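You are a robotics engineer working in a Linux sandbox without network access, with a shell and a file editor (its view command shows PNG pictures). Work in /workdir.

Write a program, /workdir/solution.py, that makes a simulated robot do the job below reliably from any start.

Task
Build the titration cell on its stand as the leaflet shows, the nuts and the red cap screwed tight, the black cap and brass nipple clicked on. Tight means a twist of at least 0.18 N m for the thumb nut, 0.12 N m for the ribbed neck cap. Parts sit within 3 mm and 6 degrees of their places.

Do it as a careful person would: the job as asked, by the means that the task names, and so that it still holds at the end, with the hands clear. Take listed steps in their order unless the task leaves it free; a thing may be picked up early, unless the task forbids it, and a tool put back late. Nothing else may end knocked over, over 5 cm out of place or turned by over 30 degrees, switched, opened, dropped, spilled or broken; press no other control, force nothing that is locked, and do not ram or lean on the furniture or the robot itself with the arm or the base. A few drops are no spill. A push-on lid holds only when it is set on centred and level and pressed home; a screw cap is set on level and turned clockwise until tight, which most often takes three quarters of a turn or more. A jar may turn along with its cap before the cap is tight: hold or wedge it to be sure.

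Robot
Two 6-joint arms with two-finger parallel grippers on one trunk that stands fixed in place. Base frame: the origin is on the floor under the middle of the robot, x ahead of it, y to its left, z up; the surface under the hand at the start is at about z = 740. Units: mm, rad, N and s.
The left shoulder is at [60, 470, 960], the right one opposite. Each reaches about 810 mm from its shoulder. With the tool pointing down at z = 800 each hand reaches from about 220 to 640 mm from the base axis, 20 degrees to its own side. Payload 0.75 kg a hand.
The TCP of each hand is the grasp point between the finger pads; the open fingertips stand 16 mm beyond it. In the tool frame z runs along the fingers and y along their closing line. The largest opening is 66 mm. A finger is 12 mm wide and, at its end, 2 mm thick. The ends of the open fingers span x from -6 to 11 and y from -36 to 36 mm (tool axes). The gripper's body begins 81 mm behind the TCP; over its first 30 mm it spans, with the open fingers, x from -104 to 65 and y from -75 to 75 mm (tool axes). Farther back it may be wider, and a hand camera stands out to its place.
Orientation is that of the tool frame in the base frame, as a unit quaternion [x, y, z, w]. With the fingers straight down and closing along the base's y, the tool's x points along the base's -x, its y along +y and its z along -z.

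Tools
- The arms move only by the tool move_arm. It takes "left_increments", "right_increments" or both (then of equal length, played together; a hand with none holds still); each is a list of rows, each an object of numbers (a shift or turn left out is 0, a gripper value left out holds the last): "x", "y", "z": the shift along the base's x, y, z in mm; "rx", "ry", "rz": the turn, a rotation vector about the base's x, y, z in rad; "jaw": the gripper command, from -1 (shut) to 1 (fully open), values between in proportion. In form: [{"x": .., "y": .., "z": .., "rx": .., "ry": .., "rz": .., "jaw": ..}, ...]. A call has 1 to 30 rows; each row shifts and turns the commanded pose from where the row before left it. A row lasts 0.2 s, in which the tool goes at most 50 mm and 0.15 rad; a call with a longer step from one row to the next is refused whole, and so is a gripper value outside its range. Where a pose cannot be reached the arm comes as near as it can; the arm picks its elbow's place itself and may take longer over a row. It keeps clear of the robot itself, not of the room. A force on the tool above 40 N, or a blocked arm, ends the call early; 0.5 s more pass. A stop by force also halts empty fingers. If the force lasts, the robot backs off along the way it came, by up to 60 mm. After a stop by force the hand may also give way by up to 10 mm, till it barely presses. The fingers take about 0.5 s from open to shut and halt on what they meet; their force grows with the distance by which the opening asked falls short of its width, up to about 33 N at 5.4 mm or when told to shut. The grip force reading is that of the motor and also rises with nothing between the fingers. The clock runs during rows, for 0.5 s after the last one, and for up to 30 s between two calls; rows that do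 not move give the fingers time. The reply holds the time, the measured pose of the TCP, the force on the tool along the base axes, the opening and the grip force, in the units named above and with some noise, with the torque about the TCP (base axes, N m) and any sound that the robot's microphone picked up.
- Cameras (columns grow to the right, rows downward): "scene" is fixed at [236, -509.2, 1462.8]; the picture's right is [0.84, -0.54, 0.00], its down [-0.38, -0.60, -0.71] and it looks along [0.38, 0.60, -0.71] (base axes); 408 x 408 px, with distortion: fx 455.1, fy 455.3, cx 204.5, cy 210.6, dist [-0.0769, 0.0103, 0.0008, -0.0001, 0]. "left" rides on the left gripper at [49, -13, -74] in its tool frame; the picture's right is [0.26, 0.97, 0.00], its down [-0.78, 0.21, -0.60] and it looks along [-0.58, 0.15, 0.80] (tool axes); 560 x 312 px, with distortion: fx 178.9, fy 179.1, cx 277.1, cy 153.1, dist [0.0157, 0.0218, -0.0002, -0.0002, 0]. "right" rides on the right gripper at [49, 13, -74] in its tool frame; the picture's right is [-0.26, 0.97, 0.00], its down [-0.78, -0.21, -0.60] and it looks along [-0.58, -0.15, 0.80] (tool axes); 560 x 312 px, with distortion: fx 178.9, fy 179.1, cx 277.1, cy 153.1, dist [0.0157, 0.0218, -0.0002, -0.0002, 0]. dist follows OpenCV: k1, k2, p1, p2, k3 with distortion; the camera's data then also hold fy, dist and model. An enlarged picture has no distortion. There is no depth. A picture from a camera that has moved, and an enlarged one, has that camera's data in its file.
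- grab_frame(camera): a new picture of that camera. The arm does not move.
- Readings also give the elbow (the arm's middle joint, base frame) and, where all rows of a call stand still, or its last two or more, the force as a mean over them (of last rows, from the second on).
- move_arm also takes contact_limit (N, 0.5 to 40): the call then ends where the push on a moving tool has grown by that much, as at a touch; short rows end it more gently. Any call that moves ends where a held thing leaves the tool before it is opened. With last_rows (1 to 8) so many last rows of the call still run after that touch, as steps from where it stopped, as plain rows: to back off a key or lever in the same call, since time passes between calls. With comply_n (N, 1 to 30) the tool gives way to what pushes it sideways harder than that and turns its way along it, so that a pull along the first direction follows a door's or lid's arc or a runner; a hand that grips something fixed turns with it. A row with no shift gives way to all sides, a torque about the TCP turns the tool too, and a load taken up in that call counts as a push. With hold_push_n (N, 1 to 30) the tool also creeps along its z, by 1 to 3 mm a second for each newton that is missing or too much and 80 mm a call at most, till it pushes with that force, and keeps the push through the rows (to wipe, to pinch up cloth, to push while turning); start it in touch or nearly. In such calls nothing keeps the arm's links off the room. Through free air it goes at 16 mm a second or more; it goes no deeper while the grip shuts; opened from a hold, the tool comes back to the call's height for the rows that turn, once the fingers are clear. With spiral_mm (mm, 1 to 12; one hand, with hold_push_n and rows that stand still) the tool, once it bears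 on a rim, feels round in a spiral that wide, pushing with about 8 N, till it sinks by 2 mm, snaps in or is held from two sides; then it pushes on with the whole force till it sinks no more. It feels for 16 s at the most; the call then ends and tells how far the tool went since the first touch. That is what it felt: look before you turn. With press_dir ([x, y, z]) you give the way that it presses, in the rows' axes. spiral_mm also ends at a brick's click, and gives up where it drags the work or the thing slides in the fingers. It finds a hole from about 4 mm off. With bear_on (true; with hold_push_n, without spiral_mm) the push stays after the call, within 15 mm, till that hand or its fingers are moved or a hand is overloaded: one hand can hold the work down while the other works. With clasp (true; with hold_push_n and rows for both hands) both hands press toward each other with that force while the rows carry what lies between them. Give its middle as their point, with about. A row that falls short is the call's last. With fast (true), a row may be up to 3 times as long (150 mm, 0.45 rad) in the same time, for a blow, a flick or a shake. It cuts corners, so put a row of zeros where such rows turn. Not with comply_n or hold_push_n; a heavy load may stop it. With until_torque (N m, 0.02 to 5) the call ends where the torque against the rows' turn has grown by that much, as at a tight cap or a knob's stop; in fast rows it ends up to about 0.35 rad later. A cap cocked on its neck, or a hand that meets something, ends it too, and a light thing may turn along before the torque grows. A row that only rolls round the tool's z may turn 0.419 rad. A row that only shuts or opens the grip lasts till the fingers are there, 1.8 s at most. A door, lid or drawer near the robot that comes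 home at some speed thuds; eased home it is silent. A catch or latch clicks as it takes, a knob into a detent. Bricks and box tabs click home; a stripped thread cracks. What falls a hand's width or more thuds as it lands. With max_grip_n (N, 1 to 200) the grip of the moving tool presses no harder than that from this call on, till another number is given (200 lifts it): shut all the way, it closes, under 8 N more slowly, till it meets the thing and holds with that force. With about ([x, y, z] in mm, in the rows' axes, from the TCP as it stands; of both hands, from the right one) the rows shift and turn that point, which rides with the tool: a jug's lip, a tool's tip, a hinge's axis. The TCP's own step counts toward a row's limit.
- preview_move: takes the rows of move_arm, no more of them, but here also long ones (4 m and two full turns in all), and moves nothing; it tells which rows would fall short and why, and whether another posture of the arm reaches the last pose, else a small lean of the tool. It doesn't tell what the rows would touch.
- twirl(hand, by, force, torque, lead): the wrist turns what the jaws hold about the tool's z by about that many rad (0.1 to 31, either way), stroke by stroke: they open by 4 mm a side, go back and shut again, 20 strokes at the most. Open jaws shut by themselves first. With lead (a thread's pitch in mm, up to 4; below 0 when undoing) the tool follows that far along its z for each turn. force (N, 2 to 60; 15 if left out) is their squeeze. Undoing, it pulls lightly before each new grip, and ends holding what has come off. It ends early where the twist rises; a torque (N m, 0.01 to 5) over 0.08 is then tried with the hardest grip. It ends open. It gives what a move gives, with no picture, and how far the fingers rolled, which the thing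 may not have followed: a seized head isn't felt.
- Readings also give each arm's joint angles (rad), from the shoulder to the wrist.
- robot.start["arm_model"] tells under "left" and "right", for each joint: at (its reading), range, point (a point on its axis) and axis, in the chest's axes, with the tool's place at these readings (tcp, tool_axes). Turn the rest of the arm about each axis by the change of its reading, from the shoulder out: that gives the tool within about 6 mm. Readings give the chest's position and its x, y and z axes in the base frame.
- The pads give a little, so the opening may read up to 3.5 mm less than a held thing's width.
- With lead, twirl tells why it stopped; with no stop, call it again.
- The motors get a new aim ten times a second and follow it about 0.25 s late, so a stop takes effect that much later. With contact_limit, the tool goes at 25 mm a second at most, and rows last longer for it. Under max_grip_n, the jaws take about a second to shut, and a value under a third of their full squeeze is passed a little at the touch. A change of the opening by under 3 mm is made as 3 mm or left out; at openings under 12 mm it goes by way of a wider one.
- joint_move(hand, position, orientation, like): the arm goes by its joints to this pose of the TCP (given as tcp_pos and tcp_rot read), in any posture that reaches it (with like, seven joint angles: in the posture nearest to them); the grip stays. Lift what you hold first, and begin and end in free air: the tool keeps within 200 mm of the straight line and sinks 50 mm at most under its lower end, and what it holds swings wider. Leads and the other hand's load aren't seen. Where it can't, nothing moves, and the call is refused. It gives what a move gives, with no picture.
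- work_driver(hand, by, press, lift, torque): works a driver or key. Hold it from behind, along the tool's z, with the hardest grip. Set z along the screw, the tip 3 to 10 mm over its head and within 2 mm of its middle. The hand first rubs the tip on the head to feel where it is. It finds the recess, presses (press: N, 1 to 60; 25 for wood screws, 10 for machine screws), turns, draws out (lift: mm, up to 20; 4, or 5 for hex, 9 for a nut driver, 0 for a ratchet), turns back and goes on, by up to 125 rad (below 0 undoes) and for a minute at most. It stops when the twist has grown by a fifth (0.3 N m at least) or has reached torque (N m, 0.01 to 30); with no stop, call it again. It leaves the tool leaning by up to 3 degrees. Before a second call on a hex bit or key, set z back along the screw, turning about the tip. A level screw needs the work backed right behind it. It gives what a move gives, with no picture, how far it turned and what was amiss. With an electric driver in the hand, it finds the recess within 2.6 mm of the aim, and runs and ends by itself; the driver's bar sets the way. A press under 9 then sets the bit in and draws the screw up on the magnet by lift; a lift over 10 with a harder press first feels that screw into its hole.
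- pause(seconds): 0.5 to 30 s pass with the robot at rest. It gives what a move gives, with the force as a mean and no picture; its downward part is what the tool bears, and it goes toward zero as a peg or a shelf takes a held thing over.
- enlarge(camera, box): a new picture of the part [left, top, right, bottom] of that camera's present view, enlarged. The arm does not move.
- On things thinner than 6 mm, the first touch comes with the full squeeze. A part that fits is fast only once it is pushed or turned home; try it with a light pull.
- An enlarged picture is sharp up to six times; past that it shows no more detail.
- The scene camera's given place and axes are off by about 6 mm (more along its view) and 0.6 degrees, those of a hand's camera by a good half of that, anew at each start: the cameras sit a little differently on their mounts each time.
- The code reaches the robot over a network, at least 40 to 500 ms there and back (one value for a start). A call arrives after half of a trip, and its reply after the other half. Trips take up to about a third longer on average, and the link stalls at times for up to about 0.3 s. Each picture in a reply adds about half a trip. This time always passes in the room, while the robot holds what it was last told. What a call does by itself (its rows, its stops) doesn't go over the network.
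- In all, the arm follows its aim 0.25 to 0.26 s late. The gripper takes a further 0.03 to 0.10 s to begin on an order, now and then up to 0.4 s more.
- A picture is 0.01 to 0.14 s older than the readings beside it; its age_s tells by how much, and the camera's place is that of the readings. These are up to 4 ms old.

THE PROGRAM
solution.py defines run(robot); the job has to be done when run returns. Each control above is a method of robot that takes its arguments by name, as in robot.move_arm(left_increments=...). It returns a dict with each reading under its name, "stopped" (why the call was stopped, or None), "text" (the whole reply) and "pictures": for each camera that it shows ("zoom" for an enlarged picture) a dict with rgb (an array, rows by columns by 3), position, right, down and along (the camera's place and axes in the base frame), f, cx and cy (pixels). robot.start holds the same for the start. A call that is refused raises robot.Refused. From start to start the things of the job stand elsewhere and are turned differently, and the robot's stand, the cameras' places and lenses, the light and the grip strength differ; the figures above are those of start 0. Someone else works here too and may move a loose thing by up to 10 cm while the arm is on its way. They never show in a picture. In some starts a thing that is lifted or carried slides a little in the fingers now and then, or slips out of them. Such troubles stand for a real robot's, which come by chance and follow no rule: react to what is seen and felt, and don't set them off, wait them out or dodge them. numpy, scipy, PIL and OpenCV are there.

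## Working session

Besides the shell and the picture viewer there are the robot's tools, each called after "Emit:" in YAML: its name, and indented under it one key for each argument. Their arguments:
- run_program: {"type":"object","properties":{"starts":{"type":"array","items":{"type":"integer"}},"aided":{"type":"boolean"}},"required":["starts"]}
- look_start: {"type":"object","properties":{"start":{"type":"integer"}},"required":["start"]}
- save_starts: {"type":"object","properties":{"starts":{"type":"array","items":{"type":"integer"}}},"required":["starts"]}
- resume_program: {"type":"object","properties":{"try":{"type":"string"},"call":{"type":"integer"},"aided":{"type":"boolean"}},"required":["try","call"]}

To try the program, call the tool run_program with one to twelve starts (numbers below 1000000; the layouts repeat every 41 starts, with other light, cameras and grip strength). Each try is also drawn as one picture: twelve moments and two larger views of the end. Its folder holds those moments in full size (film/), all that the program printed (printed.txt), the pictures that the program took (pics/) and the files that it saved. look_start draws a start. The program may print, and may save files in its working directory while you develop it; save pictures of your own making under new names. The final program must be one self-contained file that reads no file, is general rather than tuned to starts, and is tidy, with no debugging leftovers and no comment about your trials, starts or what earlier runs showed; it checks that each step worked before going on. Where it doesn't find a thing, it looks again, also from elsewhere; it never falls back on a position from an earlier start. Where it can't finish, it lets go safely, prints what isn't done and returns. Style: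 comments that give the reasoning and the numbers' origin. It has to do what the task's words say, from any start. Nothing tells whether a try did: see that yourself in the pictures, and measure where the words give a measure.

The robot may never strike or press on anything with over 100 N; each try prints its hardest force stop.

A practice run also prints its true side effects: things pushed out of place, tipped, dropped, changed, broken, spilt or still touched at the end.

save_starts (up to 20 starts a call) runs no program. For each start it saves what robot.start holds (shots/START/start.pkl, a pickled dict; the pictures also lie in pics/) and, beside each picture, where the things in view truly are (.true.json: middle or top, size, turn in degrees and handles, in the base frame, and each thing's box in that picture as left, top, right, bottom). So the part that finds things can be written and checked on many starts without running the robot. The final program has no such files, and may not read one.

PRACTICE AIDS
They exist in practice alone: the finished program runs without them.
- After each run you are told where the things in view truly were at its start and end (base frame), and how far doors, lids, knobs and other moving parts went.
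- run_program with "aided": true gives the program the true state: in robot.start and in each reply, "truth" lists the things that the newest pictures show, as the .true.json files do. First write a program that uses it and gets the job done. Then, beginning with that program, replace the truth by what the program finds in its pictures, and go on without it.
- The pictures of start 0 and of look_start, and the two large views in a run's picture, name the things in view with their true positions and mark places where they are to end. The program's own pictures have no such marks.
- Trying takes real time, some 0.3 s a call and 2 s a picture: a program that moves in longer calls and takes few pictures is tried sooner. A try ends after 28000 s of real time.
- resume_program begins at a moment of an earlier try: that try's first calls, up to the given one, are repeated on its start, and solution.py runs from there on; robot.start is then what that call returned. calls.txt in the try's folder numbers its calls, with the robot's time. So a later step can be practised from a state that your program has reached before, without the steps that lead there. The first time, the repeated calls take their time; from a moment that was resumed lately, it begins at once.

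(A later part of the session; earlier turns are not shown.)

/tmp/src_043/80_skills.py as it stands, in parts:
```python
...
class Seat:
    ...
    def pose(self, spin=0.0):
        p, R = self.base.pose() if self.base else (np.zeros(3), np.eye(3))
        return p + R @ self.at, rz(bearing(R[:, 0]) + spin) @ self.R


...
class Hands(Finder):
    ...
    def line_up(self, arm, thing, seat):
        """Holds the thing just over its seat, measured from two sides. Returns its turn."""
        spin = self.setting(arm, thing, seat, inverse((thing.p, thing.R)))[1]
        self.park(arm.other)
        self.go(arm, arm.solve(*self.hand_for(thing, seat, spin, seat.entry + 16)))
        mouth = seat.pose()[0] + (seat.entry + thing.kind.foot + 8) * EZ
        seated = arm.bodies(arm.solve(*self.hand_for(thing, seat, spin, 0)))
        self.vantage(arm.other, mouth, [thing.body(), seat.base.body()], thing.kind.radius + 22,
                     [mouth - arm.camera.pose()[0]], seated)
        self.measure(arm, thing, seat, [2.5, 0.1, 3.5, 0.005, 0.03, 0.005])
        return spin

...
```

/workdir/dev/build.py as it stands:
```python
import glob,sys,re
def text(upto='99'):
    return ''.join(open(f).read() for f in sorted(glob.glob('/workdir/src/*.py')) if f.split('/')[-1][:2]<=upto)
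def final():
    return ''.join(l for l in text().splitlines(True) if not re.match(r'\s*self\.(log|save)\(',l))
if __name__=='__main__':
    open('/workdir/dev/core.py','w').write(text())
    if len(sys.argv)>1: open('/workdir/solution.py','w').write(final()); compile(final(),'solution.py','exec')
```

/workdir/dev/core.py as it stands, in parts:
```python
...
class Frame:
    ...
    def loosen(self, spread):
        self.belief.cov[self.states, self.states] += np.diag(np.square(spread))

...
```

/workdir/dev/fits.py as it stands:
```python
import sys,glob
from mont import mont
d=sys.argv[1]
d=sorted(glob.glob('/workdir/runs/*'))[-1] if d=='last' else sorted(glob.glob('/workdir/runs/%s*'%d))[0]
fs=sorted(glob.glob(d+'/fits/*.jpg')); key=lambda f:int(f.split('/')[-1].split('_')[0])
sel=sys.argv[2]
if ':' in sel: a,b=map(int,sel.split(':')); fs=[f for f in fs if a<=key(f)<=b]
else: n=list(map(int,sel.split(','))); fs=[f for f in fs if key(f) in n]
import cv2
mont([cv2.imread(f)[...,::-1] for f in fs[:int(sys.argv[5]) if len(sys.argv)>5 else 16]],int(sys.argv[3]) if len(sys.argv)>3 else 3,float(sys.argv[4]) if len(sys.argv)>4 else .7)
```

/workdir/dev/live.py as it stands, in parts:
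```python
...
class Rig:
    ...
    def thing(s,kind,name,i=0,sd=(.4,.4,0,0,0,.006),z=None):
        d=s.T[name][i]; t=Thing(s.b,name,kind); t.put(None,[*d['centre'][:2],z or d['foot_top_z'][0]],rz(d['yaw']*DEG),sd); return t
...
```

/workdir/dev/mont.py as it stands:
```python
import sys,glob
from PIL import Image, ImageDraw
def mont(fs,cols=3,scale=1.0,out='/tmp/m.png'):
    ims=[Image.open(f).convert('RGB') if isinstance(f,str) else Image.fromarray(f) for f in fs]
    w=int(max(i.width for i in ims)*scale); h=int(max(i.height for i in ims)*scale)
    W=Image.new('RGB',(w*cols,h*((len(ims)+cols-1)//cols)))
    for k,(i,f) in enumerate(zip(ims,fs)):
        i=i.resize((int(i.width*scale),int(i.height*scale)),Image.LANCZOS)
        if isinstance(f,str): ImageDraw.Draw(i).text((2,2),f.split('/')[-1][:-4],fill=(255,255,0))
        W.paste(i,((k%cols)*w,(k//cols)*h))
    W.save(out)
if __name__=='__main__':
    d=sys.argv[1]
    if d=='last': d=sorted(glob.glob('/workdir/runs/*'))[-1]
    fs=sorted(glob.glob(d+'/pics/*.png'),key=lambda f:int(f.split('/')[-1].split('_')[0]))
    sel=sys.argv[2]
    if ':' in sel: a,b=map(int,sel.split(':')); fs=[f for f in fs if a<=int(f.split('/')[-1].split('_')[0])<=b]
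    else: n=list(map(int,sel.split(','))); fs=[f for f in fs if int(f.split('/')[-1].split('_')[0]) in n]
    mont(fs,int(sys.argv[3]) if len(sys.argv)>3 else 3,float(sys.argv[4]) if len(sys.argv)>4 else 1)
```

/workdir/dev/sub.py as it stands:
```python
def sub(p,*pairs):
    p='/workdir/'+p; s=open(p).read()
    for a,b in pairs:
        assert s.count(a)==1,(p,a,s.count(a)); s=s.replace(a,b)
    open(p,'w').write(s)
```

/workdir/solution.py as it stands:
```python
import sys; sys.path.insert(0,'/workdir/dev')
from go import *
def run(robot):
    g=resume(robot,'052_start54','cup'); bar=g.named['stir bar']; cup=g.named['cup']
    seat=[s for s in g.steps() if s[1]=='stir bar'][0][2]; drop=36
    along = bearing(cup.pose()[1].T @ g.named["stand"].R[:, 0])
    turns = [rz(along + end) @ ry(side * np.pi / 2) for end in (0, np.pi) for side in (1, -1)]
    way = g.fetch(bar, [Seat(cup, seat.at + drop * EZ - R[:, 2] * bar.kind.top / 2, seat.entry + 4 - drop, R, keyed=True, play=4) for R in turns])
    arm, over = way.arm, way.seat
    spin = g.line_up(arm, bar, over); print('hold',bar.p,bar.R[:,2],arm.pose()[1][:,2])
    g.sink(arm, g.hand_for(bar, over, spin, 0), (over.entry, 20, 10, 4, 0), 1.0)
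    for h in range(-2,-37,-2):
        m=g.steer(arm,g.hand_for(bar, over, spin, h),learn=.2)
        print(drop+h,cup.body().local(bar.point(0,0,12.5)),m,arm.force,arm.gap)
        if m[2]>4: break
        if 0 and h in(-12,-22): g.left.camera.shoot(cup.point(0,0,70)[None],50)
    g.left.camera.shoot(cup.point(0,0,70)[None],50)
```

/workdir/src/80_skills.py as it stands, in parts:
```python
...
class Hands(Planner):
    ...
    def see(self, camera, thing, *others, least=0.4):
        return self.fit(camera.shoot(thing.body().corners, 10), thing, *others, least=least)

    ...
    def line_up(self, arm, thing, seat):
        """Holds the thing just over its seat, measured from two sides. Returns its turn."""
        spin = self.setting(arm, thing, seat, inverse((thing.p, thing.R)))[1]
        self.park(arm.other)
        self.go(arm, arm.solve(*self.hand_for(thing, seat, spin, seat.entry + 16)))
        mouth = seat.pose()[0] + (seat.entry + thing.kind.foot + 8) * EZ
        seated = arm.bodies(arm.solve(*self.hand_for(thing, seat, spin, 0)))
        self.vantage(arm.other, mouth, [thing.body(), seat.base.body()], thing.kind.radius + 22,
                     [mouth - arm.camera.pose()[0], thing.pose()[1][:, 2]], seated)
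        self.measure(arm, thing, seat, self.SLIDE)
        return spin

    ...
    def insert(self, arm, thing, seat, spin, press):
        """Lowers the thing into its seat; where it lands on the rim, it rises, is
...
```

```bash
cd /workdir; grep -v "sink\|lower" runs/054_start54/log.txt | cut -c1-150 | tail -9; cd dev; python3 fits.py 054_start54 236:252 3 0.62 9
```

```text
235.5 left stir bar 0.69 [97] d [-0.9 -0.8 -0. ] [-0.   0.1 -0.1] 0.07s
237.6 left stir bar 0.69 [100] d [-0.1 -0.  -0.2] [ 0.   0.2 -0.1] 0.08s
243 grasped stir bar 7.20 8.90 [ 0.1 -1.5 -0.4] [-0.8  1.4  1.2]
244 lifted 7.20 [ 2.7 -5.4 -2.2]
244 plan stir bar (7, 'left', 89)
248.7 right cup 0.60 0.65 [141  81] d [ 0.3 -0.9 -0.3] [0.1 0.  0.1] 0.18s
248.8 right stir bar 0.52 [34] d [1.5 2.9 0.3] [ 0.7 -0.3  0.4] 0.06s
249.9 left cup 0.67 0.67 [353 322] d [ 0.5 -0.  -0.1] [ 0.1  0.1 -0. ] 0.23s
249.10 left stir bar 0.37 [36] d [-0.1  0.4 -0.1] [-0.   0.   0.1] 0.06s
```

View /tmp/m.png

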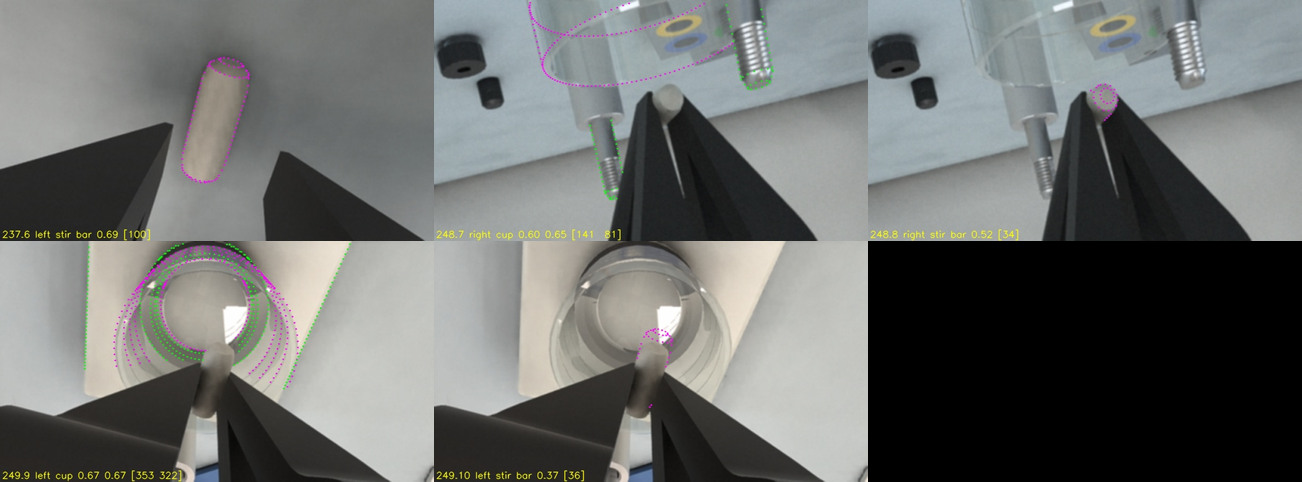

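```bash
cd /workdir; cat > /tmp/e.py <<'EOF'
import sys; sys.path.insert(0,'/workdir/dev')
from sub import sub
sub('src/80_skills.py',
("""[mouth - arm.camera.pose()[0], thing.pose()[1][:, 2]], seated)""","""[mouth - arm.camera.pose()[0]], seated)"""))
sub('solution.py',("""; print('hold',bar.p""","""; print(bar.p); bar.loosen([3,0,0,0,0,0]); print(g.see(arm.camera,bar)); print('hold',bar.p"""))
EOF
python3 /tmp/e.py; python3 dev/build.py
```

```text
(no output)
```

Emit:
resume_program:
  try: "runs/052_start54"
  call: 204

```text
start 54: the program ran to its end; ended at 425 s after 57 calls; force stops 0; side effects: tc bar is still touched; tc cup is still touched; picture: runs/055_start54/film.png
truly, at the start (base frame, mm): cell stand middle [501.0, 68.0, 813.0], turned -110.0 degrees; cell cup middle [650.0, 174.0, 777.0], turned -82.0 degrees; cell gasket middle [394.0, 240.0, 745.0], turned -97.0 degrees; cell head middle [363.0, 391.0, 754.0], turned -79.0 degrees; spacer middle [443.0, -77.0, 784.0], turned -73.0 degrees; spacer middle [459.0, -129.0, 784.0], turned -73.0 degrees; small stir bar middle [475.0, -182.0, 756.0], turned -73.0 degrees; joint sleeve middle [390.0, -93.0, 754.0], turned -73.0 degrees; joint sleeve middle [407.0, -145.0, 754.0], turned -73.0 degrees; joint sleeve middle [423.0, -198.0, 754.0], turned -73.0 degrees; septum plug middle [439.0, -250.0, 751.0], turned -73.0 degrees; generator electrode middle [661.0, -170.0, 806.0], turned -94.0 degrees; indicator electrode middle [654.0, -270.0, 810.0], turned -94.0 degrees; gas inlet middle [664.0, -121.0, 807.0], turned -94.0 degrees; bead tube middle [657.0, -220.0, 848.0], turned -94.0 degrees; vent stopper middle [491.0, -234.0, 754.0], turned -73.0 degrees
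truly, at the end (base frame, mm): cell stand middle [427.0, 93.0, 813.0], turned -111.0 degrees; cell cup middle [428.0, 91.0, 818.0], turned -73.0 degrees; cell gasket middle [394.0, 240.0, 745.0], turned -97.0 degrees; cell head middle [363.0, 391.0, 754.0], turned -79.0 degrees; spacer middle [446.0, 145.0, 820.0], turned -97.0 degrees; spacer middle [408.0, 42.0, 820.0], turned -99.0 degrees; small stir bar middle [430.0, 94.0, 817.0], turned -21.0 degrees; joint sleeve middle [390.0, -93.0, 754.0], turned -73.0 degrees; joint sleeve middle [407.0, -145.0, 754.0], turned -73.0 degrees; joint sleeve middle [423.0, -198.0, 754.0], turned -73.0 degrees; septum plug middle [440.0, -250.0, 751.0], turned -73.0 degrees; generator electrode middle [661.0, -170.0, 806.0], turned -94.0 degrees; indicator electrode middle [654.0, -270.0, 810.0], turned -94.0 degrees; gas inlet middle [664.0, -121.0, 807.0], turned -94.0 degrees; bead tube middle [657.0, -220.0, 848.0], turned -94.0 degrees; vent stopper middle [493.0, -234.0, 754.0], turned -73.0 degrees
[19.8  0.1 11.4]
True
hold [15.9 -0.  11.8] [-1.  0. -0.] [-0.  0. -1.]
34 [-0.3  0.  40.1] [-0.2  0.2 -1.4] [ 1.3 -0.2  2.7] 7.2
32 [ 1.2 -0.1 39.3] [ 0.8 -0.9 -0.2] [-4.5  4.7  0.3] 7.2
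30 [ 0.2  0.4 37.9] [0.3 0.1 0.4] [1.6 1.  3.6] 7.2
28 [-0.5 -0.2 36.9] [-0.4  0.2  1.4] [-0.8  0.7  3.9] 7.2
26 [ 0.1 -0.2 36.6] [-0.1 -0.1  3.1] [-1.4  1.9  7.8] 7.2
24 [ 0.5  0.3 36.5] [ 0.5 -0.1  5. ] [-2.5  2.8 11.1] 7.2
```

```bash
cd /workdir && wc -l src/*.py && cp dev/stub.py solution.py && cat solution.py && cat src/90_job.py
```

```text
   209 src/10_geometry.py
   172 src/20_parts.py
   136 src/30_belief.py
   270 src/40_arm.py
   283 src/50_vision.py
   216 src/60_bench.py
   151 src/70_find.py
   356 src/80_skills.py
   118 src/82_fasten.py
   239 src/90_job.py
  2150 total
import sys; sys.path.insert(0,'/workdir/dev')
from go import *
def run(robot): go(robot)


# ----------------------------------------------------------------------------
# The job.
# ----------------------------------------------------------------------------

class Job(Fitter):
    def __init__(self, robot):
        super().__init__(robot)
        self.to_do = [*POCKETS, *LOOSE, *HOLES]

    # --- when something is amiss ---

    def confirm(self, thing):
        """Looks at the stand, the tray or the rack from above. If it is not where it was,
        its outline is sought as far as it may have been moved, which is 10 cm."""
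        p, R = thing.p, thing.R
        family, middle = [t for t in self.family(thing) if t in self.things], thing.point(0, 0, thing.kind.top / 2)
        thing.loosen([3, 3, 0, 0, 0, 0.03])
        for view in self.overlook(middle, thing.kind.radius + 15, tilt=0.45, distance=300):
            if self.fit(view, *family):
                return
        guesses = [(None, p, rz(angle) @ R) for angle in np.arange(-0.75, 0.8, 0.15)]
        for swung in (0, 0.6, -0.6):
            for view in self.overlook(middle, thing.kind.radius + 110, None, swung, 0.3, distance=360):
                if self.try_out(view, thing, guesses, [35, 35, 0.05, 0, 0, 0.05]):
                    return
        thing.put(None, p, R, lying_spread(thing.kind, R))
        self.find(thing)

    def stuck_in(self, thing, base, at, entry):
        """Looks whether a thing sits in a seat or a pocket, perhaps high, or cocked in
        its mouth. What one view suggests, the next has to bear out."""
        leans = [np.eye(3)] + [turn(size * rz(k * np.pi / 3)[0]) for size in (0.25, 0.5) for k in range(6)]
        foot, last = thing.kind.foot * EZ, thing.pose()
        turned = rz(bearing(base.pose()[1].T @ last[1][:, 0]))
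        guesses = ([(base, at + (entry - 4) * EZ + foot - W @ foot, W @ turned) for W in leans]
                   + [(base, at + height * EZ, turned) for height in np.arange(0, entry - 4, 6)])
        middle = base.point(*at + (thing.kind.top + entry) / 2 * EZ)
        size, found = thing.body().size, False
        for swung, tilt in ((0, 0.8), (0.7, 0.5), (-0.7, 0.5), (0.3, 0.2)):
            for view in self.overlook(middle, size + 12, None, swung, tilt, distance=190 + size):
                if found and self.fit(view, thing, least=0.48):
                    return True
                found = self.try_out(view, thing, guesses, [1.5, 1.5, 3, 0.07, 0.07, 0])
        thing.put(None, *last, np.zeros(6))
        return False

    def recover(self, thing, seat):
        """Finds out how things stand after a hitch: whether the stand is still in its
        place, how the thing is held, or else where it has got to."""
        stand, holder = self.named["stand"], next((arm for arm in self.arms if thing.parent is arm and arm.held), None)
        for arm in self.arms:
            if arm is not holder:
                arm.let_go()
        if holder or thing is stand:
            self.confirm(stand)
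            if holder and not self.refit(holder, thing):
                self.put_down(thing)
            return
        # What was let go near its pocket or its seat has most likely dropped into that.
        last, rest = thing.pose(), [t for t in self.things if t is not thing]
        slots = [slot for slot in (thing.home, seat) if slot and not lean(slot.R)
                 and norm((slot.pose()[0] - last[0])[:2]) < 40]
        if thing.parent in self.arms:
            self.things = rest
            thing.put(None, *last, np.zeros(6))
        self.confirm(stand)
        self.things = rest
        self.save("lost")
        for slot in slots:
            if slot is thing.home:
                self.confirm(slot.base)
            if self.stuck_in(thing, slot.base, slot.at, slot.entry):
                self.things.append(thing)
                return
        self.find(thing, fallen=True)

    def persist(self, thing, seat, step):
        """Does a step until it tells that it has worked."""
        hitch = None
        for _ in range(8):
            try:
                if hitch:
                    self.recover(thing, seat)
                hitch = None
                if step():
                    return
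                self.log("AGAIN", thing.name)
            except Hitch as new:
                self.log("LOST", thing.name, new)
                hitch = new
        raise Trouble("the %s does not come right: %s" % (thing.name, hitch or "it is not as it should be"))

    # --- the stand's place ---

    def workplace(self, stand):
        """Screwing needs an upright hand, which cannot reach the middle of the bench.
        Returns the nearest place for the stand where it can, and what lies in the way."""
        home, R = stand.pose()
        screws = [R @ (*at, 190) for at in (*POSTS, NECK)]
        foot = STAND.skin[STAND.skin[:, 2] < 12][::2] @ R.T
        others = [(t, t.body()) for t in self.things if t.parent is None and t is not stand]

        places = []
        for x, y in itertools.product(range(360, 540, 10), range(0, 170, 10)):
            p = np.array([x, y, TABLE])
            cost = (sum(self.effort(p + at, 0).min() for at in screws)
                    + self.effort(p + 150 * EZ, 0.1).min()       # one hand reaches into the cup,
                    + self.effort(p + 200 * EZ, 0.6).max())      # and both reach the top of the cell
            places.append((cost + 0.02 * norm(p - home), p))
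        best = 100, None, None
        for cost, p in sorted(places, key=lambda place: place[0]):
            if cost < best[0]:
                swept = np.vstack([foot + at for at in np.linspace(home, p, 2 + int(norm(p - home) / 20))[1:]])
                near = [t for t, body in others if body.clearance(swept, 20) < 20]
                cost += sum(4 if t.name in LOOSE else np.inf for t in near)
                best = min(best, (cost, p, near), key=lambda place: place[0])
        self.log("workplace", best[0], home, best[1], [t.name for t in best[2] or ()])
        if best[1] is None:
            raise Trouble("there is no place for the stand within reach")
        return best[1:]

    def drag(self, stand, place):
        """Slides the stand by the wall of its ring, which is low enough not to tip it."""
        _, arm, hand = max(((min(ease, self.ease(room, compose((place, stand.R), hand), 10, 50)) - 2 * tilt, room.arm, hand)
                            for room in [Room(self, arm, self.things, alone=True) for arm in self.arms]
                            for tilt in self.TILTS for ease, hand in self.grasps(room.arm, stand, STAND.grip, tilt, 50)),
                           key=lambda way: way[0])
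        self.grasp(arm, stand, STAND.grip, hand)
        goal = compose((place, stand.R), hand)
        # The stand's friction is about 14 N; a pull that is too strong would carry it too far.
        for force in range(9, 30, 3):
            short = (goal[0] - arm.pose()[0]) * [1, 1, 0]
            self.log("   drag", force, short, arm.force)
            if short @ unit(place - stand.p) < 4:
                break
            self.steer(arm, goal, 6, learn=0, push=force * unit(short))
        arm.relax()
        arm.jaw(STAND.grip.width + 10)
        stand.put(None, np.r_[(arm.pose()[0] - stand.R @ hand[0])[:2], TABLE], stand.R, [4, 4, 0.05, 0, 0, 0.1])
        self.rise(arm, 50)
        self.confirm(stand)
        self.log("dragged", stand.p - place, bearing(stand.R[:, 0]) / DEG)

    def pull_near(self, stand):
        place, in_the_way = self.workplace(stand)
        track = [Body(STAND.solids, p, stand.R) for p in np.linspace(stand.p, place, 4)]
        for thing in in_the_way:
            self.persist(thing, None, lambda: self.put_down(thing, track) or True)
        if norm(stand.p - place) > 12:
            self.drag(stand, place)
        return norm(stand.p - place) <= 12

    # --- the steps ---

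    def lay_in(self, bar, seat):
        """The stir bar is to lie in the cup, along the line of the posts. It is let go
        36 mm over the bottom, which is as deep in the cup as the fingers can reach."""
        cup, drop = seat.base, 36
        along = bearing(cup.pose()[1].T @ self.named["stand"].R[:, 0])
        turns = [rz(along + end) @ ry(side * np.pi / 2) for end in (0, np.pi) for side in (1, -1)]
        way = self.fetch(bar, [Seat(cup, seat.at + drop * EZ - R[:, 2] * bar.kind.top / 2, seat.entry + 4 - drop, R,
                                    keyed=True, play=4) for R in turns])
        arm, over = way.arm, way.seat
        spin = self.line_up(arm, bar, over)
        self.sink(arm, self.hand_for(bar, over, spin, 0), (over.entry, 20, 10, 4, 0), 1.0)
        self.log("bar at", cup.body().local(bar.point(0, 0, 12.5)), arm.force)
        arm.jaw(bar.kind.grip.width + over.play)
        bar.put(cup, over.at - drop * EZ, over.R, [5, 5, 0.05, 0, 0, 0.2])
        self.rise(arm, over.entry + 10)
        for view in self.overlook(cup.point(0, 0, 20), 30, arm, distance=230):
            self.fit(view, bar, cup)
        self.log("SEATED bar", (bar.point(0, 0, 12.5) - cup.pose()[0]) @ self.named["stand"].R, wrap(2 * (bearing(bar.R[:, 2]) - along)) / 2 / DEG)
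        return True

    def steps(self):
        """The leaflet's steps 2 to 11: what to do with which part, its seat, and more.
        The entries are the lengths by which two parts overlap."""
        t = self.named
        stand, cup, head = t["stand"], t["cup"], t["head"]
        for ordinal, at in zip(("first", "second"), POSTS):
            yield self.place, ordinal + " spacer", Seat(stand, (*at, 40), 107)
        yield self.place, "cup", Seat(stand, (0, 0, 40), 12)
        # The bar goes in before the gasket narrows the cup's mouth.
        yield self.lay_in, "stir bar", Seat(cup, (0, 0, 7.5), 68, ry(np.pi / 2))
        yield self.place, "gasket", Seat(cup, (0, 0, 75), 6.2)
        yield self.place, "head", Seat(stand, (0, 0, 119.6), 27.4, keyed=True)
        # The torques leave 0.1 N m for the reading's noise and the wrist's own friction.
        for ordinal, at in zip(("first", "second"), POSTS):
            yield self.screw_on, ordinal + " nut", Seat(stand, (*at, 133.6), 13.4), 0.3
        yield self.place, "septum", Seat(head, (*NECK, 28), 9.6)
        yield self.screw_on, "red cap", Seat(head, (*NECK, 17), 16), 0.22
        # The red cap bars the right hand from the yellow port, which therefore gets
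        # the sleeve that is nearest to the left hand.
        sleeves = {"yellow": "first sleeve", "blue": "second sleeve", "green": "third sleeve"}
        for colour, name in sleeves.items():
            yield self.place, name, Seat(head, (*PORTS[colour], 14), 12.5)
        # The far ports come first, so that the hand need not reach over tall parts.
        for name, colour in (("generator", "blue"), ("indicator", "yellow"), ("gas inlet", "green")):
            yield self.place, name, Seat(t[sleeves[colour]], (0, 0, 8.5), -t[name].kind.foot)
        yield self.click_on, "nipple", Seat(t["gas inlet"], (0, 0, 19.7), 8), Grip((12.7, 25), 5.8)
        yield self.click_on, "black cap", Seat(t["indicator"], (0, 0, 23.8), 8), Grip((17, 21), 6)
        yield self.place, "bead tube", Seat(t["generator"], (0, 0, 27), 11)
        yield self.place, "stopper", Seat(t["bead tube"], (0, 0, 47.3), 10)

    def fit_part(self, do, name, seat, *more):
        thing = self.named[name]
        self.left.snapped = self.right.snapped = False
        self.persist(thing, seat, lambda: do(thing, seat, *more))
        self.to_do.remove(name)

    def work(self):
        self.survey()
        stand = self.named["stand"]
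        self.persist(stand, None, lambda: self.pull_near(stand))
        for step in self.steps():
            self.fit_part(*step)

    def withdraw(self):
        """Sets down what a hand still holds, and takes both hands clear."""
        for thing in self.things:
            if thing.parent in self.arms and thing.parent.held:
                with contextlib.suppress(Trouble):
                    self.put_down(thing)
        for arm in self.arms:
            with contextlib.suppress(Trouble):
                arm.let_go()
                self.park(arm)


def run(robot):
    job = Job(robot)
    try:
        job.work()
        print("The titration cell is built.")
    except (Trouble, np.linalg.LinAlgError) as trouble:
        print("Stopped, because %s. Not fitted: %s." % (trouble, ", ".join(job.to_do)))
    job.withdraw()
```

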